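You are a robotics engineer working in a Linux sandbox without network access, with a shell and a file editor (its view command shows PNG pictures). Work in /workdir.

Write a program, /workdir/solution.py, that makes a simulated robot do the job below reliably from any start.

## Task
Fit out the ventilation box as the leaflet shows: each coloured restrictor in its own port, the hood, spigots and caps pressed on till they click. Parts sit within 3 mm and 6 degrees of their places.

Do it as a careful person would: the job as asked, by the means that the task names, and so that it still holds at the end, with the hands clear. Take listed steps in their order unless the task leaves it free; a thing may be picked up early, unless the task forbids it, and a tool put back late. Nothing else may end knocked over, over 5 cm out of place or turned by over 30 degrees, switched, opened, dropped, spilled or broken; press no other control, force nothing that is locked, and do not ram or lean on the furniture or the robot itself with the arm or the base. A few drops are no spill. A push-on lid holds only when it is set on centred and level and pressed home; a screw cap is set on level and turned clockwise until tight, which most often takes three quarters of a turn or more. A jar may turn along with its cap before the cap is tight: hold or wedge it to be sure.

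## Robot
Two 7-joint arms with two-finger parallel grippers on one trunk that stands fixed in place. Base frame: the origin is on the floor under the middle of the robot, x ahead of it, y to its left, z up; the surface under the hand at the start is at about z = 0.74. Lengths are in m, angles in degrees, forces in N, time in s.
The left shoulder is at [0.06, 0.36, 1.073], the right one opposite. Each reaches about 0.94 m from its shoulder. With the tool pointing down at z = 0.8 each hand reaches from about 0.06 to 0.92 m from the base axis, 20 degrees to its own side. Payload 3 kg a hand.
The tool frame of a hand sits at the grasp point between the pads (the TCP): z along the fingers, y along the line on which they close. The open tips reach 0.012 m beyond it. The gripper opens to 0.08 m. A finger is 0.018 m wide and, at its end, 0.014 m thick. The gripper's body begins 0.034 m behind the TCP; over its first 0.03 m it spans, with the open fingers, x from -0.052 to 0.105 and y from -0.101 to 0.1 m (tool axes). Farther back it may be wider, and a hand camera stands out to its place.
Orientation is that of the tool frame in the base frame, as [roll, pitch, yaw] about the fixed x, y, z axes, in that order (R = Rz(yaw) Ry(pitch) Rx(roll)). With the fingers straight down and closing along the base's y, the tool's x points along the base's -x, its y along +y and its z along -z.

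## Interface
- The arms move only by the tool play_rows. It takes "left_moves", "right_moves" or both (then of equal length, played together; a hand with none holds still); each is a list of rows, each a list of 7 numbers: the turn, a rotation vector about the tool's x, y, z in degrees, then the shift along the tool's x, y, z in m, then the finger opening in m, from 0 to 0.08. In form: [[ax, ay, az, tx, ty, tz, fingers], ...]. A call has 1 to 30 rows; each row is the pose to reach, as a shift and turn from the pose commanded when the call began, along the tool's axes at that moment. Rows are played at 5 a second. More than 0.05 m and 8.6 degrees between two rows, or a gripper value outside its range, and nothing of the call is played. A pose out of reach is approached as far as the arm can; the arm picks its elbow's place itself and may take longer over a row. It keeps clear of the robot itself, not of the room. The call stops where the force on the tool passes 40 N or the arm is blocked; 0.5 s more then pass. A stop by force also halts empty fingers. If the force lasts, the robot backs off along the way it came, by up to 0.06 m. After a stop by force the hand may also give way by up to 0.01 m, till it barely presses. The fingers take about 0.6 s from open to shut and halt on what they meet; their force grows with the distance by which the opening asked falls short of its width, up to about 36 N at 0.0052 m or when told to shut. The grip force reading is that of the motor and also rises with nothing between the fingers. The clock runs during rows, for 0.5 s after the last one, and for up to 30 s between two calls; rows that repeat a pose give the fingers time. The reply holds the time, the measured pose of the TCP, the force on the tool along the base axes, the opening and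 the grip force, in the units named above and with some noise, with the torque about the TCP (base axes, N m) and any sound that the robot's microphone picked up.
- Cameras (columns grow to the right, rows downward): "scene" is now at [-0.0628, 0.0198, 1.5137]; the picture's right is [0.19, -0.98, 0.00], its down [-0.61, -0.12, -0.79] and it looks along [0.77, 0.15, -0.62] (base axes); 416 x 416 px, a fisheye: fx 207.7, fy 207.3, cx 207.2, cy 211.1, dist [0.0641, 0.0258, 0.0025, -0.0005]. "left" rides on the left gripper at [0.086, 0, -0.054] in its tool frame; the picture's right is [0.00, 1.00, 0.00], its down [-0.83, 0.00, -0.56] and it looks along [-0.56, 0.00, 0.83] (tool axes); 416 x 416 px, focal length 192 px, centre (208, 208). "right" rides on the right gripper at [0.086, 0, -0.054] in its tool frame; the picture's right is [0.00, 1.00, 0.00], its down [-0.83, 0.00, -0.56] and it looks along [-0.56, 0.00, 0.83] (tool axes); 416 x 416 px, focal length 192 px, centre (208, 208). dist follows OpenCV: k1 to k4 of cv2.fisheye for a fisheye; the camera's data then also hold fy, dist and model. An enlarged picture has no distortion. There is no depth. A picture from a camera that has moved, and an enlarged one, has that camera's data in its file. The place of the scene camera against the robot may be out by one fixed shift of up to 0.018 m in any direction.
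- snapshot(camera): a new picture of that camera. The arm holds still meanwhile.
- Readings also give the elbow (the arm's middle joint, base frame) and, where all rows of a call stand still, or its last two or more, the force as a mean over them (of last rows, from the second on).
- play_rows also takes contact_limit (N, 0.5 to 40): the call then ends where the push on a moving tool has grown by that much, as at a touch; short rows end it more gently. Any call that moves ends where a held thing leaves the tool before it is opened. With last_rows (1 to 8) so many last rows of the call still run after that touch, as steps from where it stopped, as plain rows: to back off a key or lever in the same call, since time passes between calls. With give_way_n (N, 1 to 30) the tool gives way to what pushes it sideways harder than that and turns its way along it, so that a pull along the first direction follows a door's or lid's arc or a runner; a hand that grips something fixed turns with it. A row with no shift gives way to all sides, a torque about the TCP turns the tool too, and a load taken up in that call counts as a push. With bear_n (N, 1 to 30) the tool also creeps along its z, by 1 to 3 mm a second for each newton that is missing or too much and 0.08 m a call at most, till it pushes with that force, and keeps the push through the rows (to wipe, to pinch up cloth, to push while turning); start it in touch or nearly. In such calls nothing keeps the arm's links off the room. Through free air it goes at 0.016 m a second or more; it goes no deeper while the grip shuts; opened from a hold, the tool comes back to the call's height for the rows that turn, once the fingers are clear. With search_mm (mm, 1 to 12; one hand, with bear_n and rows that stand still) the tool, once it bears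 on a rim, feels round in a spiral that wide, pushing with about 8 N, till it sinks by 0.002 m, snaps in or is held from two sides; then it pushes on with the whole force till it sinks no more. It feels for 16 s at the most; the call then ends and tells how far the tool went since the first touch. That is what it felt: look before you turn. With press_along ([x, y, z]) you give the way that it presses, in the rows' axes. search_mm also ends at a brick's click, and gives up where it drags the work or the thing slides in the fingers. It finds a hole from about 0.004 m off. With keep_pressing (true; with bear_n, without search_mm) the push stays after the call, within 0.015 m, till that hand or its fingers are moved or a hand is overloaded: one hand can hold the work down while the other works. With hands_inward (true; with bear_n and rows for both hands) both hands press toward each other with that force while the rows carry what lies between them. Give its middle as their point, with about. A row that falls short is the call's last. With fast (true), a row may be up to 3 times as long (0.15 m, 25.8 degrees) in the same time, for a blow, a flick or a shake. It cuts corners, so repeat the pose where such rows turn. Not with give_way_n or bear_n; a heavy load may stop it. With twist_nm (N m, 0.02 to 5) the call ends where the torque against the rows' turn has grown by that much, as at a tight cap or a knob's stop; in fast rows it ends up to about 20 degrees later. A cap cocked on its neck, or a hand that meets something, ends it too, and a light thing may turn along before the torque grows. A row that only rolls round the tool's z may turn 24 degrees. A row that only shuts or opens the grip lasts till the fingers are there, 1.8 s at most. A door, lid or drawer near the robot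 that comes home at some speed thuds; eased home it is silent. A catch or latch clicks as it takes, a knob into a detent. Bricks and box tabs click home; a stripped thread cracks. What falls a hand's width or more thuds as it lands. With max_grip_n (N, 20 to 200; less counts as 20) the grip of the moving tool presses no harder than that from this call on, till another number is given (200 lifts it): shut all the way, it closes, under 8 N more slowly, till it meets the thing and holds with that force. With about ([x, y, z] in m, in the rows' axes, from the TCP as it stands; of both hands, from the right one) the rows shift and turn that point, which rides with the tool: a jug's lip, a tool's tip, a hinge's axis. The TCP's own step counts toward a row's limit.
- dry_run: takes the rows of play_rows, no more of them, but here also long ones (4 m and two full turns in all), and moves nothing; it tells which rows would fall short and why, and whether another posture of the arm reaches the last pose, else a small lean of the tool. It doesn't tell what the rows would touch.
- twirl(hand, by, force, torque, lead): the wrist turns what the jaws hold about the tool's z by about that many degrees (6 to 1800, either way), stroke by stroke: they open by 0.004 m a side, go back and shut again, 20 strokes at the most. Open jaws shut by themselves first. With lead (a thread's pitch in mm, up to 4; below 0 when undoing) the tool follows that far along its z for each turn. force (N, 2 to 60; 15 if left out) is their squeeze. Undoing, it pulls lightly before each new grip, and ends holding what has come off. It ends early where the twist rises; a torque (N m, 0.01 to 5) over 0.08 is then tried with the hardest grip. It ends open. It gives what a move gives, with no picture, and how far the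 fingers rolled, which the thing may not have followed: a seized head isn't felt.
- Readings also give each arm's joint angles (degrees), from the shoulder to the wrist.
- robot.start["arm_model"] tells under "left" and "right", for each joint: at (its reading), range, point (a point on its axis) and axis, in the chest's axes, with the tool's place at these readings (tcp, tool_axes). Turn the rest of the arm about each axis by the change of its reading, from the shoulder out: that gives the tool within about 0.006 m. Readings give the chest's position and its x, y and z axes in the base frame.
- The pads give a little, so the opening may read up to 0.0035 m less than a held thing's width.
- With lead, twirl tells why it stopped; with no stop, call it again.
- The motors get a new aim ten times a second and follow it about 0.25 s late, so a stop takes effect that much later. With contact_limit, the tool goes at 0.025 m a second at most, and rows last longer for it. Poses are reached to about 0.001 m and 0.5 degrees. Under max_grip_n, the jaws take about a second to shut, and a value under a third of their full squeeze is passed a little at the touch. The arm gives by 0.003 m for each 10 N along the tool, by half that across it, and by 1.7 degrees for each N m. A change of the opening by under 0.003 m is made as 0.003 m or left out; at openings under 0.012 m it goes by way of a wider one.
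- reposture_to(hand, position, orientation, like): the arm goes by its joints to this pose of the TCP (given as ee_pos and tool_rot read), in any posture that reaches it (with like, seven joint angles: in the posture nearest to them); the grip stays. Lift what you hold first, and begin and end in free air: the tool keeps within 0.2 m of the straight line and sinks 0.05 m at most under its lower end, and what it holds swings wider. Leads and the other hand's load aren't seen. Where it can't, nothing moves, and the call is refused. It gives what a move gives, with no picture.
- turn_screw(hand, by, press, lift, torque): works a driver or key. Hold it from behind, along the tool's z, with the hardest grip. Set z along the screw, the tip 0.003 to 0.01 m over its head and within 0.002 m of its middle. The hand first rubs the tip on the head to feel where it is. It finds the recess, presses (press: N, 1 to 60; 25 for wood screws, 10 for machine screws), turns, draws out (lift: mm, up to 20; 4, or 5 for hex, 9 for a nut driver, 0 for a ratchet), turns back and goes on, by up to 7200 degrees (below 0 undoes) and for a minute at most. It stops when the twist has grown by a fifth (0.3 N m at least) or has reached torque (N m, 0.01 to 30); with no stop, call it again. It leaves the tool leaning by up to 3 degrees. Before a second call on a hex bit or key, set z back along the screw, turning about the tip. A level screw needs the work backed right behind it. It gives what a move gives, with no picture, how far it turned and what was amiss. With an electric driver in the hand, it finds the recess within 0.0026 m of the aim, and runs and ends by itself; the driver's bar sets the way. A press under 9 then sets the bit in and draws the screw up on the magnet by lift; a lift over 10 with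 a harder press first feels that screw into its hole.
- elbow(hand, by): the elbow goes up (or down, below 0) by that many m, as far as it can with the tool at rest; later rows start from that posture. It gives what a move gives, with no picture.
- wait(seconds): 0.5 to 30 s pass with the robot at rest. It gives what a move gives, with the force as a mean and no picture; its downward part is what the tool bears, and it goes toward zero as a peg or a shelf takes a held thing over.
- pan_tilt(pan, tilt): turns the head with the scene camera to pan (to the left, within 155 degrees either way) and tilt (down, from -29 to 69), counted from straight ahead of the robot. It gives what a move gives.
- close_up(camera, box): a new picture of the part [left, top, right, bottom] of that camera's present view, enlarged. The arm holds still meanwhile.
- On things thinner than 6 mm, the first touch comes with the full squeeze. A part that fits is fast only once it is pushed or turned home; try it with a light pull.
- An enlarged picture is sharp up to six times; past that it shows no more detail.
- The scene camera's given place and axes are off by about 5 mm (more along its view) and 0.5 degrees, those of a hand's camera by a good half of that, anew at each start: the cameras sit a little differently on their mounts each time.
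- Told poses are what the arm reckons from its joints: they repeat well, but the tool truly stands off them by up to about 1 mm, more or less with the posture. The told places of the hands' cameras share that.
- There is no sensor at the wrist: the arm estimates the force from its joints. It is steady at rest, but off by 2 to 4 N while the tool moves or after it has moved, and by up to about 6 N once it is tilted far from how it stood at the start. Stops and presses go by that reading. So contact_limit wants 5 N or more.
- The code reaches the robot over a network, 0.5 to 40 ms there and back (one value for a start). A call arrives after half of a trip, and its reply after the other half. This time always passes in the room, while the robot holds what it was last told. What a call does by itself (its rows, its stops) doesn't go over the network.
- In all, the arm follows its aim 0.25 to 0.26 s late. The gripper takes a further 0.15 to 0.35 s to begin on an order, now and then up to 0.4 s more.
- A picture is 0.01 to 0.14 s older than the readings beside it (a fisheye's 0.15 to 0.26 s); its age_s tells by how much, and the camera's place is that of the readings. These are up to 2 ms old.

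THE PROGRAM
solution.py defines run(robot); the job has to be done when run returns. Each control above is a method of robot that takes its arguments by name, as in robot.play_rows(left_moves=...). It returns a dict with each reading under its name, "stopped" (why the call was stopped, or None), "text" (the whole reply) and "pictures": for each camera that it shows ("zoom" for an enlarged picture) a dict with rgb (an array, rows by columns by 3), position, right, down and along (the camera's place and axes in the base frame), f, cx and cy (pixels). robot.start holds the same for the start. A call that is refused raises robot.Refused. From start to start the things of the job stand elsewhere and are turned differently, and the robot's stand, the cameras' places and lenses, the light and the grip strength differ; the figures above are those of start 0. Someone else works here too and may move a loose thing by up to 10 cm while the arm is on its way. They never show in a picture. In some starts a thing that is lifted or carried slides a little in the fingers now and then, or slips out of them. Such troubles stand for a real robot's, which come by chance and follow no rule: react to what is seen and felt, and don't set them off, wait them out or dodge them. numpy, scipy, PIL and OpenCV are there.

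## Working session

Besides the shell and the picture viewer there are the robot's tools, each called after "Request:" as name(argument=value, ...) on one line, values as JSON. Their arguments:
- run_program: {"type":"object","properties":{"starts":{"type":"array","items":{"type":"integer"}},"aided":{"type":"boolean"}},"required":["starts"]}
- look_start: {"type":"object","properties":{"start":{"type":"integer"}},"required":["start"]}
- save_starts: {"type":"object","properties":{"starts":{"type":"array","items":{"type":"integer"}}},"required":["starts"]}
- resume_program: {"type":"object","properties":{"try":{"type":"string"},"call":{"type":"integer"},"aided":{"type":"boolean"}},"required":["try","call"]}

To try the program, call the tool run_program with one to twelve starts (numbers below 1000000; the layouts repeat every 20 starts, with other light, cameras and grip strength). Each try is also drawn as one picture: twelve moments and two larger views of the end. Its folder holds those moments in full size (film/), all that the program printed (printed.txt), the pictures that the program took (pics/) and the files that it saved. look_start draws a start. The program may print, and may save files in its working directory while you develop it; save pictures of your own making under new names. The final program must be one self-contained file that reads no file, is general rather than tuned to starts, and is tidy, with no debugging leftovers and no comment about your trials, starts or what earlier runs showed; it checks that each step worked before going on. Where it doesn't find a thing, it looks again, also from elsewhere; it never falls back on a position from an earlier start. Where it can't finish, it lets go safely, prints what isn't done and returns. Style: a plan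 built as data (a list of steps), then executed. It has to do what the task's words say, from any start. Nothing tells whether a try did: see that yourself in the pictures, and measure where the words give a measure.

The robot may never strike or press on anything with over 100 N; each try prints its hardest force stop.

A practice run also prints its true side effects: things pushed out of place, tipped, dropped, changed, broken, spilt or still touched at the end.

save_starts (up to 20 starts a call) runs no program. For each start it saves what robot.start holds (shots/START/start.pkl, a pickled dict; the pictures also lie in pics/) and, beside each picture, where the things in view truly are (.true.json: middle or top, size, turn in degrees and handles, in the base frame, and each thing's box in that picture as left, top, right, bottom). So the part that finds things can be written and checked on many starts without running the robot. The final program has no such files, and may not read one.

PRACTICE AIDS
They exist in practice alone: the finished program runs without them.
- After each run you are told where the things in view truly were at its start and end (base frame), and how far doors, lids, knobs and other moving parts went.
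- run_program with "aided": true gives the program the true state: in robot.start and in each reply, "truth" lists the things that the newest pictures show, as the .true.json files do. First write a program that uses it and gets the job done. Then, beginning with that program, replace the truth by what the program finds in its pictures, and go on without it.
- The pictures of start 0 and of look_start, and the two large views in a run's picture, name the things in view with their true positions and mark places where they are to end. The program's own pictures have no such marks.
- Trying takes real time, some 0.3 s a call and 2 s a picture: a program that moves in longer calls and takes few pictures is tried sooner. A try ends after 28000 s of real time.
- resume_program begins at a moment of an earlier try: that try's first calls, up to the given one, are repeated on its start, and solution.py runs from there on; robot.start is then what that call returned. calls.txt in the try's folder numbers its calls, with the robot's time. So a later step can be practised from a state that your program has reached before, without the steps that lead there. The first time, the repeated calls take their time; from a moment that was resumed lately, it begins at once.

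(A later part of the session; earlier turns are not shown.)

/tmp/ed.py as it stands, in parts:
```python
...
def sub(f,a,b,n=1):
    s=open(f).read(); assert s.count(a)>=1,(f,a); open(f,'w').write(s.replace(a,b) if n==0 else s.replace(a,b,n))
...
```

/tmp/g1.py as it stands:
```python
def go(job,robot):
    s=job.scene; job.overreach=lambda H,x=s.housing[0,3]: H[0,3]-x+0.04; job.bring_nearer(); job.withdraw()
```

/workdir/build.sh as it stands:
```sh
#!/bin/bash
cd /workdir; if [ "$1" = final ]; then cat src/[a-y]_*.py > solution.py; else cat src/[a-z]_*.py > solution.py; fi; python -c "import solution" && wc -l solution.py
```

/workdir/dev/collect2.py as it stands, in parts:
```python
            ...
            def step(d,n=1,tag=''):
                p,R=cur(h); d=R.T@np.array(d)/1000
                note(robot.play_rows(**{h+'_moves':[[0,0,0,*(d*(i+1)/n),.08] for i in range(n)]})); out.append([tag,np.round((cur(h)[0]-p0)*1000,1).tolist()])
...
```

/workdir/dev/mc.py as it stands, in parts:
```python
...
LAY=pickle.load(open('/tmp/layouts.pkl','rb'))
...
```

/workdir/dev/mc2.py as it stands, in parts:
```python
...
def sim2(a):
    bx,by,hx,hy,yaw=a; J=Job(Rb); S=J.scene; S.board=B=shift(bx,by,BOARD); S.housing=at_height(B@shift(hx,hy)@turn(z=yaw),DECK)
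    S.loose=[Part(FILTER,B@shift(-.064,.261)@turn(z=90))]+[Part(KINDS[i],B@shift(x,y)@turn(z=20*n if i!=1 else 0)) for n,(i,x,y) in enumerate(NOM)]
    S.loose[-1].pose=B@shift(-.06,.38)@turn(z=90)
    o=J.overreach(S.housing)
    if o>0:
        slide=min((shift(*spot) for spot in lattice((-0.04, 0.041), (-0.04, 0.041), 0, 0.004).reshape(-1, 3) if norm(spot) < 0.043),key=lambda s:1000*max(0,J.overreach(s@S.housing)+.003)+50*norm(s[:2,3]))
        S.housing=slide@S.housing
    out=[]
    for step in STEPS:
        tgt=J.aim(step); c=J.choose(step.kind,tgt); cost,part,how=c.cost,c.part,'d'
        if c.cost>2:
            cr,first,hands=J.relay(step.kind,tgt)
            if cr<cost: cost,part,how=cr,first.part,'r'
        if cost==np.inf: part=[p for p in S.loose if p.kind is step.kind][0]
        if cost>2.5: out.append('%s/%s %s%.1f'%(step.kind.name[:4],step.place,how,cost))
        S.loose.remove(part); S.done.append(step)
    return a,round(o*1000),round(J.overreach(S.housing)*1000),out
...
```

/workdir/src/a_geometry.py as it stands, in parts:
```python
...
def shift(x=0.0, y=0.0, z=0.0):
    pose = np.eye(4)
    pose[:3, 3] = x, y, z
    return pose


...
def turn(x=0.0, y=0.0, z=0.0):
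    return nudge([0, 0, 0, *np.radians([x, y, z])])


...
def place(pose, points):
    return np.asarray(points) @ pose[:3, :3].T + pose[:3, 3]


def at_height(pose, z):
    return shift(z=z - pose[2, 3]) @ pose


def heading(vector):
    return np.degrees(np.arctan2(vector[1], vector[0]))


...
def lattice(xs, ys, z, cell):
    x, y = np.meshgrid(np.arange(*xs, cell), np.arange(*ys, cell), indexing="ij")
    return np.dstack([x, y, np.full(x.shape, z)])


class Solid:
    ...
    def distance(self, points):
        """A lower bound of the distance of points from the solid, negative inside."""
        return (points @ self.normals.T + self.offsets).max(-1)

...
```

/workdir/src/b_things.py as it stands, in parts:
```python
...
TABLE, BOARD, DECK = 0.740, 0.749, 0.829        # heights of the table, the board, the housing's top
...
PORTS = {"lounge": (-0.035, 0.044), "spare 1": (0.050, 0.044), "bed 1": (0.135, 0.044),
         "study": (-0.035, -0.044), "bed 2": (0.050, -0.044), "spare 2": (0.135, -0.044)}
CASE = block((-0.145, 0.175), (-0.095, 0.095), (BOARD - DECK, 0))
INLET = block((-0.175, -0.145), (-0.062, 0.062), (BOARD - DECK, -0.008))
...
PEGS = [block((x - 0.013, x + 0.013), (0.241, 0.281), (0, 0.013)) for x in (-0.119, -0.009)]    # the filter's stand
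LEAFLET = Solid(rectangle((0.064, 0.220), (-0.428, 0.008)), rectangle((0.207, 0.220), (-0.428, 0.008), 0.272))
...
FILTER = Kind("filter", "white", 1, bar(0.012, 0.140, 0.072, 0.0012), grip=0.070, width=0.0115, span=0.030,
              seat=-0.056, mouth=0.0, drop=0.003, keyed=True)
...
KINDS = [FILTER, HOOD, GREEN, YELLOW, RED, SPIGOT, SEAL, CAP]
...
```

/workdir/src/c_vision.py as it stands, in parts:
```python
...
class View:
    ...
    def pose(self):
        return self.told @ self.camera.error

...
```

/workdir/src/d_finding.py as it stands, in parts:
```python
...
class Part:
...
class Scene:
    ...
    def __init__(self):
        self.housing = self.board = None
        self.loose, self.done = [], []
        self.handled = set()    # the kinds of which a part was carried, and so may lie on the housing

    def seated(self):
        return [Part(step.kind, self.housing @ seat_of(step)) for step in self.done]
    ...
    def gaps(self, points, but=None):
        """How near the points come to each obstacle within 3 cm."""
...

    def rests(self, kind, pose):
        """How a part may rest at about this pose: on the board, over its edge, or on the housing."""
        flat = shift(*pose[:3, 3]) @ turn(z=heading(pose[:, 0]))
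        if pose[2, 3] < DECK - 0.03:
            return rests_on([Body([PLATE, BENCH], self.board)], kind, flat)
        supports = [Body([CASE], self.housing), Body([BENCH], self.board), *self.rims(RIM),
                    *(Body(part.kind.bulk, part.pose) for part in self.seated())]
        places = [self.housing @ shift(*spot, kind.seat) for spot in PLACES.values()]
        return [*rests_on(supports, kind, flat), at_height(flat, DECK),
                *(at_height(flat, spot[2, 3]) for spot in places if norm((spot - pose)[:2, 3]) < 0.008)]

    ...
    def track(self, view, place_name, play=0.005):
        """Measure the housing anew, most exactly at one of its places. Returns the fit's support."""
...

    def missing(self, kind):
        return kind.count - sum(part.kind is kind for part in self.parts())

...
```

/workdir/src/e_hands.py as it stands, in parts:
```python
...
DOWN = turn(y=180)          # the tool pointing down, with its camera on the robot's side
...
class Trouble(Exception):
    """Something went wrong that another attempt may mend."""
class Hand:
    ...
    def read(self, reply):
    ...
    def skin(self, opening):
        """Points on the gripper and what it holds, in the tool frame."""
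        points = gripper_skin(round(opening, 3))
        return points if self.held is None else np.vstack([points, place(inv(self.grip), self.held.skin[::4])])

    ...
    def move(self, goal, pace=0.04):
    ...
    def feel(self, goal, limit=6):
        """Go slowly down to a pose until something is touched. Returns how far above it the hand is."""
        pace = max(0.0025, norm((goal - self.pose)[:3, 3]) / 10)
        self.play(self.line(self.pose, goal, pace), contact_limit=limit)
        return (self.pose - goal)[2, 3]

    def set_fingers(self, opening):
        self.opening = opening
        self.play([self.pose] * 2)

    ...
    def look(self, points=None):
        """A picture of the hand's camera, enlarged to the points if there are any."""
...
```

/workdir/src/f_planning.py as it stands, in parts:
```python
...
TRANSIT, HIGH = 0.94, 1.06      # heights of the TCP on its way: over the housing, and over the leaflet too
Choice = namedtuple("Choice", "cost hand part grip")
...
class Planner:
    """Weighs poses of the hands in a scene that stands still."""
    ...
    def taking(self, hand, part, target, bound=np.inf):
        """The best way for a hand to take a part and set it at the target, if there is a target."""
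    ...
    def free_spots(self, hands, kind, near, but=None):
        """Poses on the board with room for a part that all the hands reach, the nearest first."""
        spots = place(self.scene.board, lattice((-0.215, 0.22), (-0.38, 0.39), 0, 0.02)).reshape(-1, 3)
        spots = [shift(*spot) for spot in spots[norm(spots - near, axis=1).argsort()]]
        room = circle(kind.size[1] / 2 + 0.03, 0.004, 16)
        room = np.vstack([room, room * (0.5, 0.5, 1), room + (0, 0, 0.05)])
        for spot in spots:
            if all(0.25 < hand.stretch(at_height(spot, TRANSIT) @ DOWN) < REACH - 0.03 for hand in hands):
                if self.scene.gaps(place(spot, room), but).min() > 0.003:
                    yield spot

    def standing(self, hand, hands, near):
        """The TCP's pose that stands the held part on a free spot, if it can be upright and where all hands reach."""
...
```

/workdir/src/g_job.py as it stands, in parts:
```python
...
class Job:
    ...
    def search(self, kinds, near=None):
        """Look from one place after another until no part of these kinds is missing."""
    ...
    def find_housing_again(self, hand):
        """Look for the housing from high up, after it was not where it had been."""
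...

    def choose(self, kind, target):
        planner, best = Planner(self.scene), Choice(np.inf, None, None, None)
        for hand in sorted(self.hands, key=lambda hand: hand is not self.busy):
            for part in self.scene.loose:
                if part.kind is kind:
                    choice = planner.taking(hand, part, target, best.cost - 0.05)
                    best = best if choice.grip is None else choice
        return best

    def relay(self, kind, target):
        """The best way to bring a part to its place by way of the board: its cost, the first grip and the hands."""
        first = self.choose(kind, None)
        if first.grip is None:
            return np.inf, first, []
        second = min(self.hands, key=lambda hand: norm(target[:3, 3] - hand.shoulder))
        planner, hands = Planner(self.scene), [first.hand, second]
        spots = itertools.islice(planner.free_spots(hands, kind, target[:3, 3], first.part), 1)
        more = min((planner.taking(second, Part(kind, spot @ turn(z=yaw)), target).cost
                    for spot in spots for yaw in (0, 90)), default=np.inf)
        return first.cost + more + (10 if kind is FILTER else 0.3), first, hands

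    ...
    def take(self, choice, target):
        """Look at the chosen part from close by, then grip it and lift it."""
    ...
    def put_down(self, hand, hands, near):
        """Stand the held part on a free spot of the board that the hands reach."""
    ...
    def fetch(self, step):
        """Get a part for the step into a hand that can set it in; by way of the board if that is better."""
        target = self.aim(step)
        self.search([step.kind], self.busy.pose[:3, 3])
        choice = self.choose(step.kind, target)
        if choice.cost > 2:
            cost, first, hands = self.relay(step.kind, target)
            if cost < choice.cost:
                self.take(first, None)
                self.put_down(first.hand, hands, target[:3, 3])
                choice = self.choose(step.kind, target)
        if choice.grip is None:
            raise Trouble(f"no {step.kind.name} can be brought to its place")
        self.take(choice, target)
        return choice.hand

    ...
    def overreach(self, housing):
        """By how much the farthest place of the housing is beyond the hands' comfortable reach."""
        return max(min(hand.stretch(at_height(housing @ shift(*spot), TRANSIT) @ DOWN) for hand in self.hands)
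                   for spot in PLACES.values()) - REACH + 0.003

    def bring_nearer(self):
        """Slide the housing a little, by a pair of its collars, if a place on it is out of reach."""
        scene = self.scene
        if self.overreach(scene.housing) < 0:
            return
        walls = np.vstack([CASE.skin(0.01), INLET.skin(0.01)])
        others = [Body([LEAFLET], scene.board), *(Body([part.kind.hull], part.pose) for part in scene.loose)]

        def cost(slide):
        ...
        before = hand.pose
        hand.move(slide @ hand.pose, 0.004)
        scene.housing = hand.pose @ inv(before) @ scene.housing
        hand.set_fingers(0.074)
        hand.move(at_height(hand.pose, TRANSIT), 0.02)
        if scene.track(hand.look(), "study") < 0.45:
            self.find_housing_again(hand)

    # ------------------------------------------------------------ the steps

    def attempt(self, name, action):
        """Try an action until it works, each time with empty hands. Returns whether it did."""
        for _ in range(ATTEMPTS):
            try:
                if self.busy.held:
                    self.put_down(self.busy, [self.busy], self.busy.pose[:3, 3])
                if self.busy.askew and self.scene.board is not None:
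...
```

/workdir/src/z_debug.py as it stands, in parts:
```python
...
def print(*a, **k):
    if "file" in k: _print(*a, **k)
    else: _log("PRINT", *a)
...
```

```bash
cd /workdir && cat dev/mc.py; ls runs | tail -30; ls shots | head -50; cat /tmp/g1.py
```

```text
import os; os.environ['OMP_NUM_THREADS']=os.environ['OPENBLAS_NUM_THREADS']='1'
import sys; sys.path.insert(0,'/workdir/dev')
from replay import *
cv2.setNumThreads(1)
class Rb: start=pickle.load(open('/workdir/shots/7/start.pkl','rb'))
LAY=pickle.load(open('/tmp/layouts.pkl','rb'))
NOM=[(6,-.03,-.3),(6,-.03,-.39),(6,-.11,-.3),(6,-.11,-.39),(5,-.11,-.22),(5,-.2,-.22),(5,-.2,-.3),(5,-.2,-.39),(3,-.19,-.1),(3,-.19,-.025),(2,-.2,.05),(4,-.2,.13),(7,-.2,.25),(7,-.2,.38),(1,-.06,.36)]
def layout(seed):
    g=np.random.default_rng(seed); r=LAY[seed%20]; J=Job(Rb); S=J.scene
    B0=r['board']; S.board=B=LAY[int(g.integers(20))]['board'] if seed%20 not in(3,11,15) else B0
    M=B@inv(B0); S.housing=M@r['housing']; fp=[M@p for i,p in r['loose'] if i==0][0]; S.stand=fp; S.loose=[Part(FILTER,fp)]
    parts=[Part(KINDS[i],B@shift(x,y)) for i,x,y in NOM]; S.loose+=parts
    for k in g.permutation(len(parts)):
        p=parts[k]; i,x,y=NOM[k]
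        for t in range(40):
            a=g.uniform(0,2*np.pi); d=.21*np.sqrt(g.uniform()) if p.kind.barred else .15*np.sqrt(g.uniform()); xx,yy=x+d*np.cos(a),y+d*np.sin(a)
            if not(-.262<xx<(.015 if yy<.05 else .055) and abs(yy)<.44): continue
            T=B@shift(xx,yy)@turn(z=g.uniform(0,360))
            if T[0,3]<.29: continue
            pts=place(T,p.kind.hull.skin(.006)); pts[:,2]=BOARD+.012
            if min(s.distance(place(inv(b.pose),pts)).min() for b in [*S.fixtures(),*(Body([q.kind.hull],at_height(q.pose,BOARD+.005)) for q in S.loose if q is not p)] for s in b.solids)>.013 or t==99:
                p.pose=T; break
    return J
def sim(seed):
    J=layout(seed); S=J.scene; out=[]; t0=time.time()
    for _ in range(8):
        if J.overreach(S.housing)<0: break
        S.housing=shift(-.005,0)@S.housing
        for p in S.loose[1:]:
            while CASE.distance(place(inv(S.housing)@p.pose,p.kind.skin+(0,0,.002))).min()<.0005: p.pose=shift(-.001,0)@p.pose
    for step in STEPS:
        tgt=J.aim(step); c=J.choose(step.kind,tgt); cost,part,how=c.cost,c.part,'d'; g=c.grip
        if c.cost>2:
            cr,first,hands=J.relay(step.kind,tgt)
            if cr<cost: cost,part,how,g=cr,first.part,'r',first.grip
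        if cost==np.inf:
            part=[p for p in S.loose if p.kind is step.kind][0]; how='X'
            keep=S.loose; S.loose=[part]; free=J.choose(step.kind,None).cost; S.loose=keep
            how+='%.1f/%.1f'%(J.choose(step.kind,None).cost,free)
        if cost>3.2: out.append((step.kind.name[:8],step.place,how,round(float(cost),1),tuple(np.round(place(inv(S.board),part.pose[:3,3])[:2],2).tolist()),round(float(part.pose[0,3]),2)))
        S.loose.remove(part); S.done.append(step)
    return seed,round(time.time()-t0),out
if __name__=='__main__':
    from multiprocessing import Pool
    seeds=range(*map(int,sys.argv[1].split(':'))) if ':' in sys.argv[1] else list(map(int,sys.argv[1].split(',')))
    with Pool(os.cpu_count()) as P:
        for s,t,o in P.imap(sim,seeds):
            if o: print(s,t,*o,flush=True)
027_start147
027_start153
027_start156
027_start158
027_start159
028_start158
029_start156
030_start162
030_start163
030_start164
030_start169
030_start170
030_start171
030_start172
030_start176
030_start177
030_start178
031_start180
031_start181
031_start185
031_start186
031_start187
031_start188
031_start191
031_start193
031_start194
031_start195
031_start198
031_start199
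032_start163
0
1
10
11
12
13
14
15
16
17
18
19
2
3
4
5
6
7
8
9
def go(job,robot):
    s=job.scene; job.overreach=lambda H,x=s.housing[0,3]: H[0,3]-x+0.04; job.bring_nearer(); job.withdraw()
```

Request:
look_start(start=3)

```text
clock: 0.0
left_ee_pos: [0.5505, 0.2494, 1.0939]
left_tool_rot: [180.0, 0.0, 180.0]
left_ft_force: [0.0, 0.0, 0.1]
left_torque: [-0.01, 0.01, 0.0]
left_grip_width: 0.08
left_grasp_force: 0.0
left_joint angles: [6.3, -8.7, 6.1, 125.0, 1.0, 63.6, 11.9]
left_elbow: [0.0921, 0.3479, 1.3981]
right_ee_pos: [0.6298, -0.173, 1.1103]
right_tool_rot: [180.0, 0.0, -180.0]
right_ft_force: [0.0, 0.0, 0.0]
right_torque: [0.01, -0.01, 0.0]
right_grip_width: 0.08
right_grasp_force: 0.1
right_joint angles: [13.1, 7.6, 5.4, 103.0, -0.8, 69.4, 18.7]
right_elbow: [0.178, -0.3251, 1.3749]
chest position: [-0.0001, 0.0001, 1.0729]
chest axes: [[1.0, -0.0002, 0.0], [0.0002, 1.0, 0.0], [0.0, 0.0, 1.0]]
head pan, tilt: [24.9, 55.7]
pictures: runs/033_start3/pics/000_scene.png, runs/033_start3/pics/000_right.png, runs/033_start3/pics/000_left.png
```

View /workdir/runs/033_start3/pics/000_scene.png

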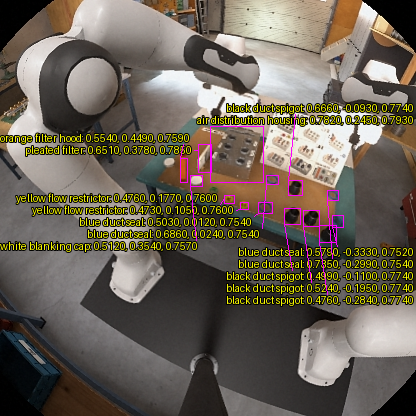

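```bash
cd /workdir && cat > /tmp/l.py <<'E'
import sys; sys.path.insert(0,'/workdir/dev')
from mc import *
for k,r in enumerate(LAY):
    B=r['board']; H=inv(B)@r['housing']; J=Job(Rb)
    print(k, np.round(B[:2,3],3), round(heading(B[:,0])), 'housing', np.round(H[:2,3],3), round(heading(H[:,0])), 'over', round(J.overreach(r['housing'])*1000))
E
python /tmp/l.py; cat runs/032_start163/log.txt | head -30; ls runs/032_start163 runs/032_start163/film
```

```text
  91.8   #2 track 0.86/1.21 [ 0.4  0.1  2.   0.  -0.1  0.9] z 0.4
  94.8   #4 feel from [-0.2  0.2] to [ 0.5 -0.3  0.4] F [-0.4 -0.1  0. ]
  96.6   closed 0.0497
 103.0   #9 track 0.82/1.23 [-1.1 -0.2  0.2  0.  -0.2  0. ] z 0.3
 103.0 nearer 40.0 -> 6.0 [34.6  6.1  2.4 -0.  -0.4  0.9]
 106.6 END cpu 8 done 0
runs/032_start163:
calls.txt
film
film.png
log.txt
pics
printed.txt
solution.py
views.pkl

runs/032_start163/film:
00_0s.png
01_6s.png
02_13s.png
03_19s.png
04_27s.png
05_35s.png
06_77s.png
07_83s.png
08_92s.png
09_100s.png
10_107s.png
11_107s.pngTraceback (most recent call last):
  File "/tmp/l.py", line 4, in <module>
    B=r['board']; H=inv(B)@r['housing']; J=Job(Rb)
      ~^^^^^^^^^
TypeError: 'int' object is not subscriptable
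```

```bash
cd /workdir && cat > /tmp/l.py <<'E'
import sys; sys.path.insert(0,'/workdir/dev')
from mc import *
for k in range(20):
    r=LAY[k]
    B=r['board']; H=inv(B)@r['housing']; J=Job(Rb)
    print(k, np.round(B[:2,3],3), round(heading(B[:,0])), 'housing', np.round(H[:2,3],3), round(heading(H[:,0])), 'over', round(J.overreach(r['housing'])*1000))
    if k in (3,11,15): print('   ',[(KINDS[i].name[:3],*np.round((inv(B)@p)[:2,3],2).tolist()) for i,p in r['loose'] if (inv(B)@p)[1,3]>-0.05])
E
python /tmp/l.py
```

```text
0 [0.77 0.11] -1 housing [-0.06  0.01] -90 over -15
1 [ 0.69 -0.05] 2 housing [-0.06  0.01] -90 over -79
2 [0.67 0.17] 0 housing [-0.06  0.01] -90 over -115
3 [0.72 0.12] 1 housing [0.06 0.13] -177 over 47
    [('fil', -0.06, 0.26), ('hoo', -0.16, 0.34), ('gre', -0.22, 0.14), ('yel', -0.24, 0.06), ('yel', -0.25, -0.01), ('red', -0.05, 0.39), ('cap', -0.14, 0.43), ('cap', -0.2, 0.24)]
4 [ 0.63 -0.05] -2 housing [-0.06  0.01] -90 over -124
5 [0.78 0.07] -1 housing [-0.06  0.01] -90 over -10
6 [0.69 0.06] -2 housing [-0.06  0.01] -90 over -88
7 [0.55 0.12] 0 housing [-0.06  0.01] -90 over -189
8 [0.57 0.08] 1 housing [-0.06  0.01] -90 over -192
9 [0.71 0.14] -1 housing [-0.06  0.01] -90 over -63
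10 [0.73 0.06] -1 housing [-0.06  0.01] -90 over -49
11 [0.64 0.1 ] -3 housing [0.01 0.11] -2 over -33
    [('fil', -0.06, 0.26), ('hoo', -0.01, 0.42), ('gre', -0.16, 0.35), ('yel', -0.2, -0.04), ('red', -0.21, 0.14), ('cap', -0.22, 0.43), ('cap', -0.23, 0.24)]
12 [0.55 0.03] 2 housing [-0.06  0.01] -90 over -200
13 [0.66 0.07] -1 housing [-0.06  0.01] -90 over -114
14 [ 0.74 -0.03] 2 housing [-0.06  0.01] -90 over -42
15 [0.65 0.12] -2 housing [0.06 0.13] 4 over 13
    [('fil', -0.06, 0.26), ('hoo', 0.01, 0.32), ('yel', -0.24, -0.01), ('red', -0.24, 0.08), ('sea', -0.1, -0.03), ('cap', -0.24, 0.38), ('cap', -0.14, 0.42)]
16 [0.64 0.14] -2 housing [-0.06  0.01] -90 over -127
17 [0.67 0.03] -2 housing [-0.06  0.01] -90 over -98
18 [0.64 0.08] -2 housing [-0.06  0.01] -90 over -136
19 [0.69 0.01] 1 housing [-0.06  0.01] -90 over -89
```

View /workdir/runs/032_start163/film.png

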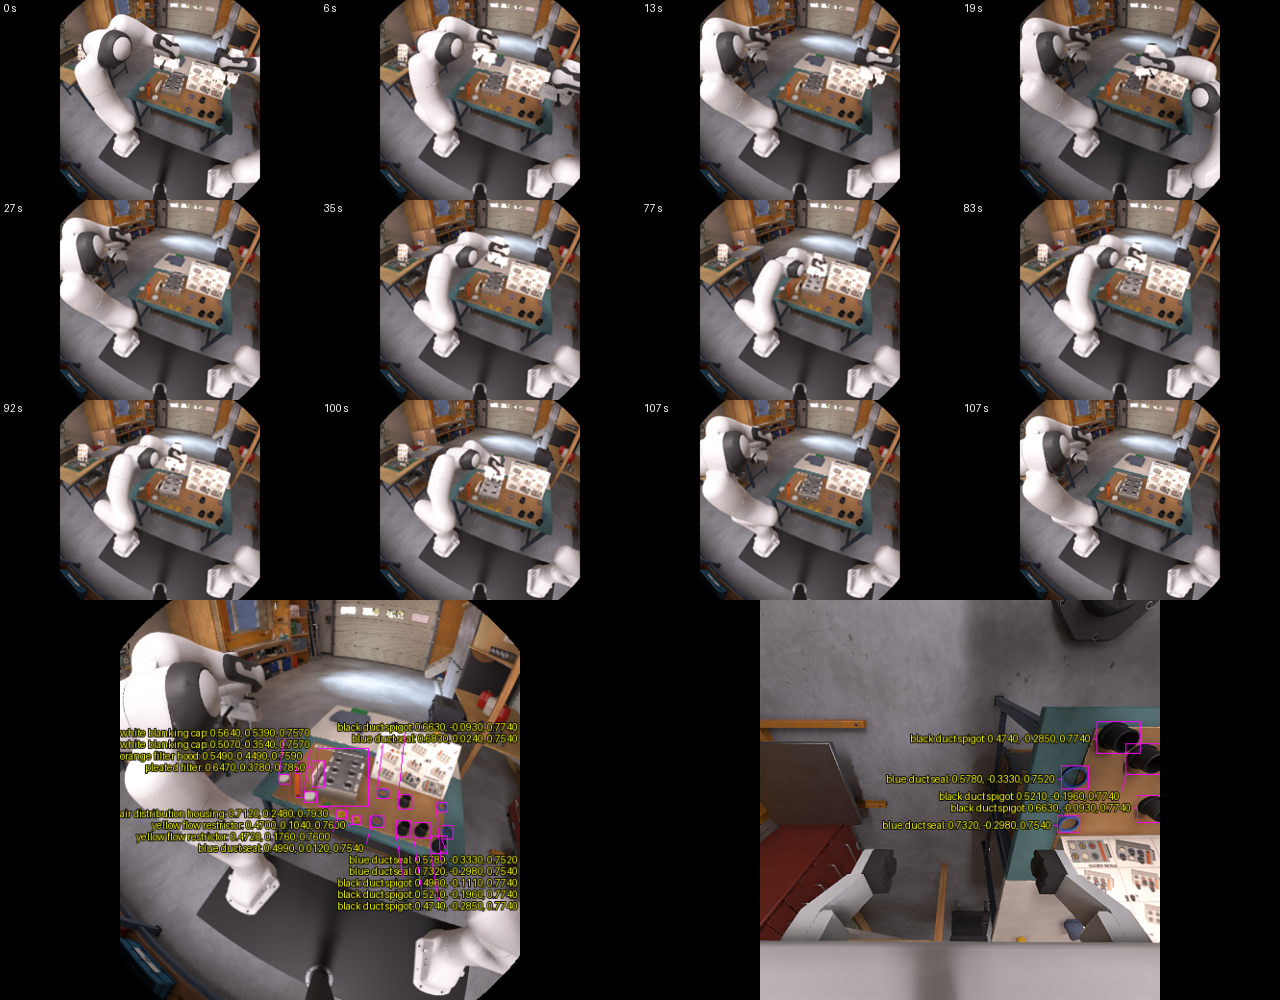

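```bash
cd /workdir && grep -h "PRINT" runs/02[5-9]*/log.txt runs/03[01]*/log.txt | sed 's/^ *[0-9.]* PRINT //' | sed 's/^[^:]*: //' | sort | uniq -c | sort -rn; grep -H "not where\|could not be measured" runs/0[23]*/log.txt | head -20; grep -h "track" runs/03[01]*/log.txt | python -c "
import sys,re,numpy as np
a=[list(map(float,re.search(r'\[(.*?)\]',l).group(1).split())) for l in sys.stdin]
a=np.array(a); print(len(a), np.abs(a).max(0))"; grep -H nearer runs/03[01]*/log.txt | grep -v " -[0-9.]* -> "
```

```text
     29 The ventilation box is fitted out.
     12 no yellow restrictor can be brought to its place
      6 the spigot is not where it was
      5 the hood slipped out of the fingers
      4 the yellow restrictor slipped out of the fingers
      4 the yellow restrictor is not where it was
      4 the fingers did not close on the spigot
      3 the fingers did not close on the yellow restrictor
      2 the spigot slipped out of the fingers
      2 the seal slipped out of the fingers
      2 the seal cannot be set in as it is held
      2 the fingers met something on their way to the hood
      2 the cap slipped out of the fingers
      1 yellow restrictor at bed 2, red restrictor at study, spigot at lounge, spigot at bed 1, spigot at bed 2, spigot at study, seal at lounge, seal at bed 1, seal at bed 2, seal at study, cap at spare 1, cap at spare 2
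      1 the seal is not where it was
      1 the red restrictor slipped out of the fingers
      1 the red restrictor is not where it was
      1 the hood does not go into its place
      1 the green restrictor is not where it was
      1 the fingers met something on their way to the yellow restrictor
      1 the fingers met something on their way to the seal
      1 the fingers did not close on the red restrictor
      1 the fingers did not close on the green restrictor
      1 the filter is not where it was
runs/020_start20/log.txt: 472.2 PRINT spigot for bed 2: the spigot is not where it was
runs/020_start20/log.txt: 499.9 PRINT spigot for bed 2: the spigot is not where it was
runs/020_start20/log.txt: 504.4 PRINT spigot for bed 2: the spigot is not where it was
runs/020_start20/log.txt: 509.0 PRINT spigot for bed 2: the spigot is not where it was
runs/020_start20/log.txt: 513.7 PRINT spigot for bed 2: the spigot is not where it was
runs/020_start20/log.txt: 518.4 PRINT spigot for bed 2: the spigot is not where it was
runs/020_start43/log.txt: 122.2 PRINT hood for slot: the hood is not where it was
runs/020_start43/log.txt: 136.9 PRINT hood for slot: the hood is not where it was
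runs/020_start43/log.txt: 151.5 PRINT hood for slot: the hood is not where it was
runs/020_start43/log.txt: 165.9 PRINT hood for slot: the hood is not where it was
runs/020_start43/log.txt: 180.6 PRINT hood for slot: the hood is not where it was
runs/020_start43/log.txt: 195.5 PRINT hood for slot: the hood is not where it was
runs/020_start43/log.txt: 210.0 PRINT hood for slot: the hood is not where it was
runs/020_start43/log.txt: 224.8 PRINT hood for slot: the hood is not where it was
runs/020_start51/log.txt: 194.5 PRINT yellow restrictor for bed 2: the housing could not be measured
runs/020_start51/log.txt: 403.1 PRINT seal for lounge: the housing could not be measured
runs/020_start51/log.txt: 415.0 PRINT seal for lounge: the seal is not where it was
runs/020_start51/log.txt: 424.9 PRINT seal for lounge: the seal is not where it was
runs/020_start51/log.txt: 434.6 PRINT seal for lounge: the seal is not where it was
runs/020_start51/log.txt: 444.4 PRINT seal for lounge: the seal is not where it was
720 [2.4 2.6 1.9 0.3 0.2 0.9]
runs/030_start163/log.txt:  83.0 nearer 45.7 -> 8.4 [ 35.  -13.8   0.3  -0.    0.    1. ]
runs/031_start195/log.txt:  79.6 nearer 13.9 -> 1.3 [-11.3   6.9   0.1  -0.   -0.   -0.6]
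```

```bash
cd /workdir && grep -H -B3 -A3 "not where" runs/02[6-9]*/log.txt runs/03[01]*/log.txt | cut -c1-190 | sed 's#runs/##; s#/log.txt##' | head -90
```

```text
027_start131- 196.9  #133 take left cost 1.5 lean 0 [436.  71. 749.] 
027_start131- 203.6   #138 measure 0.00/0.42 [-0.5 -0.1 -0.3] slant 0 vs truth [-74.  45.   0.]
027_start131- 203.6   #139 discover ['yel'] missing []
027_start131: 203.6 PRINT yellow restrictor at bed 2: the yellow restrictor is not where it was
027_start131- 213.9   #143 elbow left [-93 -27  52 127  22  72 -52] [-16 -16 -16 128  -5  67 -29]
027_start131- 213.9 STEP #143 yellow restrictor bed 2
027_start131- 213.9  #143 take left cost 0.5 lean 0 [510.  25. 749.] 
--
027_start147- 200.5  #142 take right cost 1.6 lean 0 [333.  46. 748.] 
027_start147- 212.4   #148 measure 0.06/0.31 [-0.8  2.4  0.6] slant 0 vs truth [11.2 30.7  0.1]
027_start147- 212.4   #149 discover ['yel'] missing []
027_start147: 212.4 PRINT yellow restrictor at bed 2: the yellow restrictor is not where it was
027_start147- 212.4 STEP #149 yellow restrictor bed 2
027_start147- 212.4  #149 take left cost 3.5 lean 0 [322.  19. 749.] 
027_start147- 227.3   #156 measure 0.96/0.41 [-0.7  0.  -0.4] slant 0 vs truth [-0.1  1.2 -0.5]
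--
027_start153- 379.1  #271 take left cost 0.9 lean 0 [ 454. -242.  749.] 
027_start153- 391.9   #277 measure 0.04/0.20 [ 4.   3.6 -0.1] slant 0 vs truth [-21.6 -45.4  -0. ]
027_start153- 391.9   #278 discover ['spi'] missing []
027_start153: 391.9 PRINT spigot at study: the spigot is not where it was
027_start153- 391.9 STEP #278 spigot study
027_start153- 391.9  #278 take right cost 0.1 lean 0 [ 480. -193.  749.] 
027_start153- 405.4   #284 measure 0.98/0.20 [-1.2 -0.3  0.1] slant 0 vs truth [-0.7 -0.5  0.1]
--
030_start162- 364.5  #268 take left cost 0.7 lean 0 [ 458. -209.  749.] 
030_start162- 378.3   #275 measure 0.02/0.20 [ 4.7  4.8 -0.1] slant 0 vs truth 
030_start162- 378.3   #276 discover ['spi'] missing []
030_start162: 378.3 PRINT spigot at study: the spigot is not where it was
030_start162- 378.3 STEP #276 spigot study
030_start162- 378.3  #276 take left cost 0.4 lean 0 [ 474. -155.  749.] 
030_start162- 382.6   #280 measure 0.95/0.20 [ 0.1  0.4 -0. ] slant 0 vs truth 
--
030_start170- 333.9   #242 measure 0.27/0.83 [-1.8  1.9 -2. ] slant 20 vs truth 
030_start170- 338.5   #244 measure 0.28/1.07 [-1.9  1.8 -1. ] slant 20 vs truth 
030_start170- 338.5   #245 discover ['spi'] missing []
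030_start170: 338.5 PRINT spigot at bed 2: the spigot is not where it was
030_start170- 340.9 STEP #246 spigot bed 2
030_start170- 340.9  #246 take right cost 1.1 lean 0 [ 708. -148.  749.] 
030_start170- 346.5   #249 measure 0.86/0.20 [ 0.7 -2.  -0. ] slant 0 vs truth 
--
030_start171- 132.8  #77 take left cost 1.5 lean 0 [498. 453. 749.] 
030_start171- 139.2   #83 measure 0.00/0.54 [-5.4  0.1 -0.1] slant 0 vs truth 
030_start171- 139.2   #84 discover ['gre'] missing []
030_start171: 139.2 PRINT green restrictor at lounge: the green restrictor is not where it was
030_start171- 139.2 STEP #84 green restrictor lounge
030_start171- 139.2  #84 take left cost 0.5 lean 0 [442. 457. 749.] 
030_start171- 145.4   #90 measure 0.71/0.55 [1.7 1.2 0.1] slant 0 vs truth 
--
030_start176- 247.4  #168 take left cost 2.8 lean 14 [437. 284. 749.] 
030_start176- 257.1   #174 measure 0.00/0.22 [ 1.2 -0.4 -0.1] slant 0 vs truth 
030_start176- 257.1   #175 discover ['red'] missing []
030_start176: 257.1 PRINT red restrictor at study: the red restrictor is not where it was
030_start176- 257.1 STEP #175 red restrictor study
030_start176- 257.1  #175 take left cost 0.6 lean 0 [429. 226. 749.] 
030_start176- 263.8   #181 measure 0.93/0.22 [ 0.4 -0.3 -0.5] slant 0 vs truth 
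--
030_start177- 165.9  #109 take right cost 1.2 lean 0 [465.  22. 749.] 
030_start177- 180.1   #116 measure 0.00/0.32 [-0.1 -0.8  0.2] slant 0 vs truth 
030_start177- 180.1   #117 discover ['yel'] missing []
030_start177: 180.1 PRINT yellow restrictor at bed 1: the yellow restrictor is not where it was
030_start177- 180.1 STEP #117 yellow restrictor bed 1
030_start177- 180.1  #117 take right cost 2.2 lean 14 [478. -68. 749.] 
030_start177- 189.4   #123 measure 0.88/0.31 [-0.4 -0.6  0.1] slant 0 vs truth 
--
031_start180- 507.7  #355 take right cost 1.1 lean 0 [ 654. -200.  749.] 
031_start180- 514.4   #359 measure 0.00/0.28 [-2.9  1.9 -0.1] slant 0 vs truth 
031_start180- 514.4   #360 discover ['sea'] missing []
031_start180: 514.4 PRINT seal at bed 1: the seal is not where it was
031_start180- 514.4 STEP #360 seal bed 1
031_start180- 514.4  #360 take right cost 1.0 lean 0 [ 744. -202.  749.] 
031_start180- 519.5   #364 measure 0.95/0.27 [-0.5  0.6  0.1] slant 0 vs truth 
--
031_start181- 362.2   #267 measure 0.17/0.20 [ 1.4  6.1 -0. ] slant 0 vs truth 
031_start181- 365.9   #270 measure 0.12/0.41 [1.8 3.8 0.2] slant 0 vs truth 
031_start181- 365.9   #271 discover [] missing ['spi']
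031_start181: 365.9 PRINT spigot at study: the spigot is not where it was
031_start181- 365.9 STEP #271 spigot study
031_start181- 369.2   #273 discover ['spi'] missing []
031_start181- 369.2  #273 take right cost 0.1 lean 0 [ 511. -454.  749.] 
--
031_start193- 263.4  #166 take left cost 0.6 lean 0 [419. -18. 748.] 
031_start193- 277.4   #174 measure 0.02/0.33 [-6.8 -2.1  0.8] slant 0 vs truth 
031_start193- 277.4   #175 discover ['yel'] missing []
031_start193: 277.4 PRINT yellow restrictor at bed 2: the yellow restrictor is not where it was
031_start193- 283.3 STEP #177 yellow restrictor bed 2
031_start193- 283.3  #177 take right cost 1.6 lean 0 [453. -81. 749.] 
031_start193- 290.7   #182 measure 0.88/0.32 [0.6 0.4 0.8] slant 1 vs truth 
--
031_start194-  71.7   #25 measure 0.16/0.36 [ 1.4 -3.9 -6.7] slant 0 vs truth 
031_start194-  76.2   #28 measure 0.11/0.73 [ 0.6 -3.5 -6.6] slant 0 vs truth 
```

```bash
cd /workdir && grep -h "measure\|nearer" runs/030_start163/log.txt | head -8; grep -h "measure\|nearer" runs/031_start195/log.txt | head -6; sed -n 1,200p runs/030_start163/calls.txt | cut -c1-150 | sed -n 18,36p
```

```text
  83.0 nearer 45.7 -> 8.4 [ 35.  -13.8   0.3  -0.    0.    1. ]
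  86.4   #35 measure 0.86/0.31 [-2.1 -1.4 -0. ] slant 0 vs truth 
 114.5   #58 measure 1.00/0.35 [-1.5  0.1 -0.3] slant 0 vs truth 
 137.9   #71 measure 0.99/0.35 [ 0.8  0.9 -0.4] slant 0 vs truth 
 169.2   #97 measure 0.96/0.48 [-4.6 -0.8  0.3] slant 0 vs truth 
 198.6   #124 measure 0.89/0.32 [-3.  -0.8  0.8] slant 0 vs truth 
 228.8   #153 measure 0.92/0.32 [-3.7 -1.5  0.4] slant 0 vs truth 
 255.0   #177 measure 0.94/0.22 [-1.5 -0.1 -0.2] slant 0 vs truth 
  79.6 nearer 13.9 -> 1.3 [-11.3   6.9   0.1  -0.   -0.   -0.6]
  82.2   #35 measure 0.94/0.29 [-1.5  2.1  1. ] slant 1 vs truth 
 112.6   #61 measure 0.96/0.29 [-1.2  0.1  0.1] slant 0 vs truth 
 127.8   #72 measure 0.98/0.29 [-1.1 -0.3  0.1] slant 0 vs truth 
 142.4   #83 measure 0.95/0.31 [-1.3 -0.8  0. ] slant 0 vs truth 
 185.7   #116 measure 0.87/0.50 [-0.3  2.6  0.9] slant 1 vs truth 
18 32.3 s play_rows
19 32.3 s snapshot
20 35.2 s play_rows
21 35.2 s snapshot
22 38.2 s play_rows
23 38.2 s snapshot
24 71.5 s play_rows
25 71.6 s snapshot
26 73.1 s play_rows
27 74.7 s play_rows
28 76.7 s play_rows
29 79.6 s play_rows
30 81.3 s play_rows
31 83.0 s play_rows
32 83.0 s snapshot
33 85.5 s play_rows
34 86.4 s play_rows
35 86.4 s close_up
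36 87.7 s play_rows
```

```bash
cd /workdir && cat dev/ed.py && cat > /tmp/e.py <<'E'
import sys; sys.path.insert(0,'/workdir/dev')
from ed import *
sub(D,'''        self.handled = set()    # the kinds of which a part was carried, and so may lie on the housing
''','''        self.handled = set()    # the kinds of which a part was carried, and so may lie on the housing
        self.slide = np.eye(4)  # the move that the housing is about to make
''')
sub(D,'''    def rests(self, kind, pose):''','''    def clearance(self, points, slide):
        """How near the points come to the housing after a slide."""
        local = place(inv(slide @ self.housing), points)
        return min(solid.distance(local).min() for solid in (CASE, INLET))

    def in_the_way(self, slide):
        return [part for part in self.loose
                if part.kind is not FILTER and self.clearance(place(part.pose, part.kind.skin[::10]), slide) < 0.006]

    def rests(self, kind, pose):''')
sub(F,'''                if self.scene.gaps(place(spot, room), but).min() > 0.003:
''','''                points = place(spot, room)
                if min(*self.scene.gaps(points, but), self.scene.clearance(points, self.scene.slide)) > 0.003:
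''')
s=open(G).read()
a=s.index('    def bring_nearer(self):'); b=s.index('    # ------------------------------------------------------------ the steps')
s=s[:a]+'''    def plan_slide(self):
        """The slide that brings the housing within reach; a short one if that nearly does."""
        scene = self.scene
        fixed = place(scene.board, np.vstack([solid.skin(0.01) for solid in (LEAFLET, *PEGS)]))

        def cost(slide):
            length = norm(slide[:2, 3])
            return (1000 * max(0, self.overreach(slide @ scene.housing) + 0.003) + 50 * length + 17 * (length > 0.043)
                    + np.exp(-scene.clearance(fixed, slide) / 0.003) + 2 * len(scene.in_the_way(slide)))

        return min((shift(*spot) for spot in lattice((-0.16, 0.02), (-0.06, 0.061), 0, 0.004).reshape(-1, 3)), key=cost)

    def drag(self, slide):
        """Slide the housing by a pair of its collars."""
        scene, planner, span = self.scene, Planner(self.scene), 0.074
        holds = [(hand, shift(x, 0, 0.014) @ turn(z=yaw) @ DOWN)
                 for hand in self.hands for x in sorted({x for x, _ in PORTS.values()}) for yaw in (0, 180)]
        costs = [planner.cost(hand, shift(z=0.012) @ scene.housing @ hold, span) + 10 * abs(hold[0, 3])
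                 for hand, hold in holds]
        if min(costs) == np.inf:
            raise Trouble("no collar is within reach")
        hand, hold = holds[np.argmin(costs)]
        hand.opening = span
        self.go(hand, at_height(scene.housing @ hold, TRANSIT))
        if scene.track(hand.look(), "study") < 0.45:
            self.find_housing_again(hand)
            raise Trouble("the housing is not where it was")
        self.go(hand, shift(z=0.012) @ scene.housing @ hold)
        if hand.feel(scene.housing @ hold) > 0.003:
            raise Trouble("the fingers do not go into the ports")
        hand.set_fingers(0.0)
        before = hand.pose
        try:
            hand.move(shift(z=0.002) @ slide @ hand.pose, 0.004)
        finally:
            scene.housing = at_height(hand.pose @ inv(before) @ scene.housing, DECK)
            hand.set_fingers(span)
            hand.move(at_height(hand.pose, TRANSIT), 0.02)
        if scene.track(hand.look(), "study") < 0.45:
            self.find_housing_again(hand)

    def bring_nearer(self):
        """If a place on the housing is out of reach, clear a way for the housing and slide it nearer."""
        scene = self.scene
        if self.overreach(scene.housing) > 0:
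            scene.slide = self.plan_slide()
            goal = scene.slide @ scene.housing
            for part in scene.in_the_way(scene.slide):
                choice = self.choose([part], None)
                if choice.grip is not None:
                    self.take(choice, None)
                    self.put_down(choice.hand, [choice.hand], part.pose[:3, 3])
            self.drag(scene.slide)
            if self.overreach(scene.housing) > self.overreach(goal) + 0.01:
                raise Trouble("the housing did not follow the hand")
        scene.slide = np.eye(4)

'''+s[b:]
open(G,'w').write(s)
sub(G,'''    def choose(self, kind, target):
        planner, best = Planner(self.scene), Choice(np.inf, None, None, None)
        for hand in sorted(self.hands, key=lambda hand: hand is not self.busy):
            for part in self.scene.loose:
                if part.kind is kind:
                    choice = planner.taking(hand, part, target, best.cost - 0.05)
                    best = best if choice.grip is None else choice
        return best
''','''    def choose(self, parts, target):
        """The best way to take one of the parts and set it at the target, if there is a target."""
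        planner, best = Planner(self.scene), Choice(np.inf, None, None, None)
        for hand in sorted(self.hands, key=lambda hand: hand is not self.busy):
            for part in parts:
                choice = planner.taking(hand, part, target, best.cost - 0.05)
                best = best if choice.grip is None else choice
        return best
''')
sub(G,'first = self.choose(kind, None)','first = self.choose(self.scene.stock(kind), None)')
s=open(G).read(); s=s.replace('self.choose(step.kind, target)','self.choose(self.scene.stock(step.kind), target)'); open(G,'w').write(s)
sub(D,'''    def missing(self, kind):''','''    def stock(self, kind):
        return [part for part in self.loose if part.kind is kind]

    def missing(self, kind):''')
E
python /tmp/e.py && sed -i 's/J.choose(step.kind,/J.choose(S.stock(step.kind),/g' dev/mc.py dev/mc2.py && python - <<'E'
s=open('/workdir/dev/mc2.py').read()
a=s.index("        slide=min("); b=s.index("        S.housing=slide@S.housing")
s=s[:a]+"""        t=time.time(); slide=S.slide=J.plan_slide(); a=a,np.round(slide[:2,3]*1000),round(time.time()-t,1),[p.kind.name[:3] for p in S.in_the_way(slide)]
        for p in S.in_the_way(slide):
            c=J.choose([p],None); S.loose.remove(p); h=c.hand; h.held,h.grip=p.kind,c.grip
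            g=Planner(S).standing(h,[h],p.pose[:3,3]); S.loose.append(Part(p.kind,g@inv(h.grip))); h.held=None
        S.slide=np.eye(4)
"""+s[b:]
open('/workdir/dev/mc2.py','w').write(s)
E
./build.sh && time python dev/mc2.py
```

```text
A,B,C,D,Eh,F,G,Z=['/workdir/src/'+n for n in 'a_geometry.py b_things.py c_vision.py d_finding.py e_hands.py f_planning.py g_job.py z_debug.py'.split()]
def sub(f,a,b,n=1):
    s=open(f).read(); assert s.count(a)>=1,(f,a); open(f,'w').write(s.replace(a,b) if n==0 else s.replace(a,b,n))
def between(f,a,b,new):
    "replace from the start of a up to (not including) b"
    s=open(f).read(); i=s.index(a); j=len(s) if b is None else s.index(b,i); open(f,'w').write(s[:i]+new+s[j:])
1679 solution.py
((0.78, 0.1, 0.064, 0.127, 183), array([-116.,   -4.]), 2.2, ['gre', 'red']) 110 -3 ['seal/bed 2 r3.0', 'seal/study r3.0', 'cap/spare 2 d2.9']
((0.78, 0.1, 0.06, 0.131, 4), array([-152.,   -8.]), 2.1, ['gre', 'red']) 142 -4 ['seal/bed 1 r3.1', 'seal/bed 2 r3.0', 'cap/spare 2 d3.4']
((0.78, 0.1, 0.12, 0.21, 90), array([-24.,   0.]), 2.4, ['hoo']) 98 75 ['yell/bed 2 d2.9', 'red /study d3.0', 'spig/bed 2 d2.6', 'spig/study r3.0', 'seal/bed 2 d3.4', 'seal/study r3.9', 'cap/spare 2 dinf']multiprocessing.pool.RemoteTraceback: 
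"""
Traceback (most recent call last):
  File "/workdir/dev/mc2.py", line 12, in sim2
    g=Planner(S).standing(h,[h],p.pose[:3,3]); S.loose.append(Part(p.kind,g@inv(h.grip))); h.held=None
  File "/workdir/src/f_planning.py", line 101, in standing
    raise Trouble(f"there is no room to put the {kind.name} down")
core.Trouble: there is no room to put the red restrictor down
"""

The above exception was the direct cause of the following exception:

Traceback (most recent call last):
  File "/workdir/dev/mc2.py", line 29, in <module>
    for r in P.imap(sim2,A): print(*r,flush=True)
             ~~~~~~^^^^^^^^
core.Trouble: there is no room to put the red restrictor down

real	1m3.418s
user	2m4.947s
sys	0m0.241s
```

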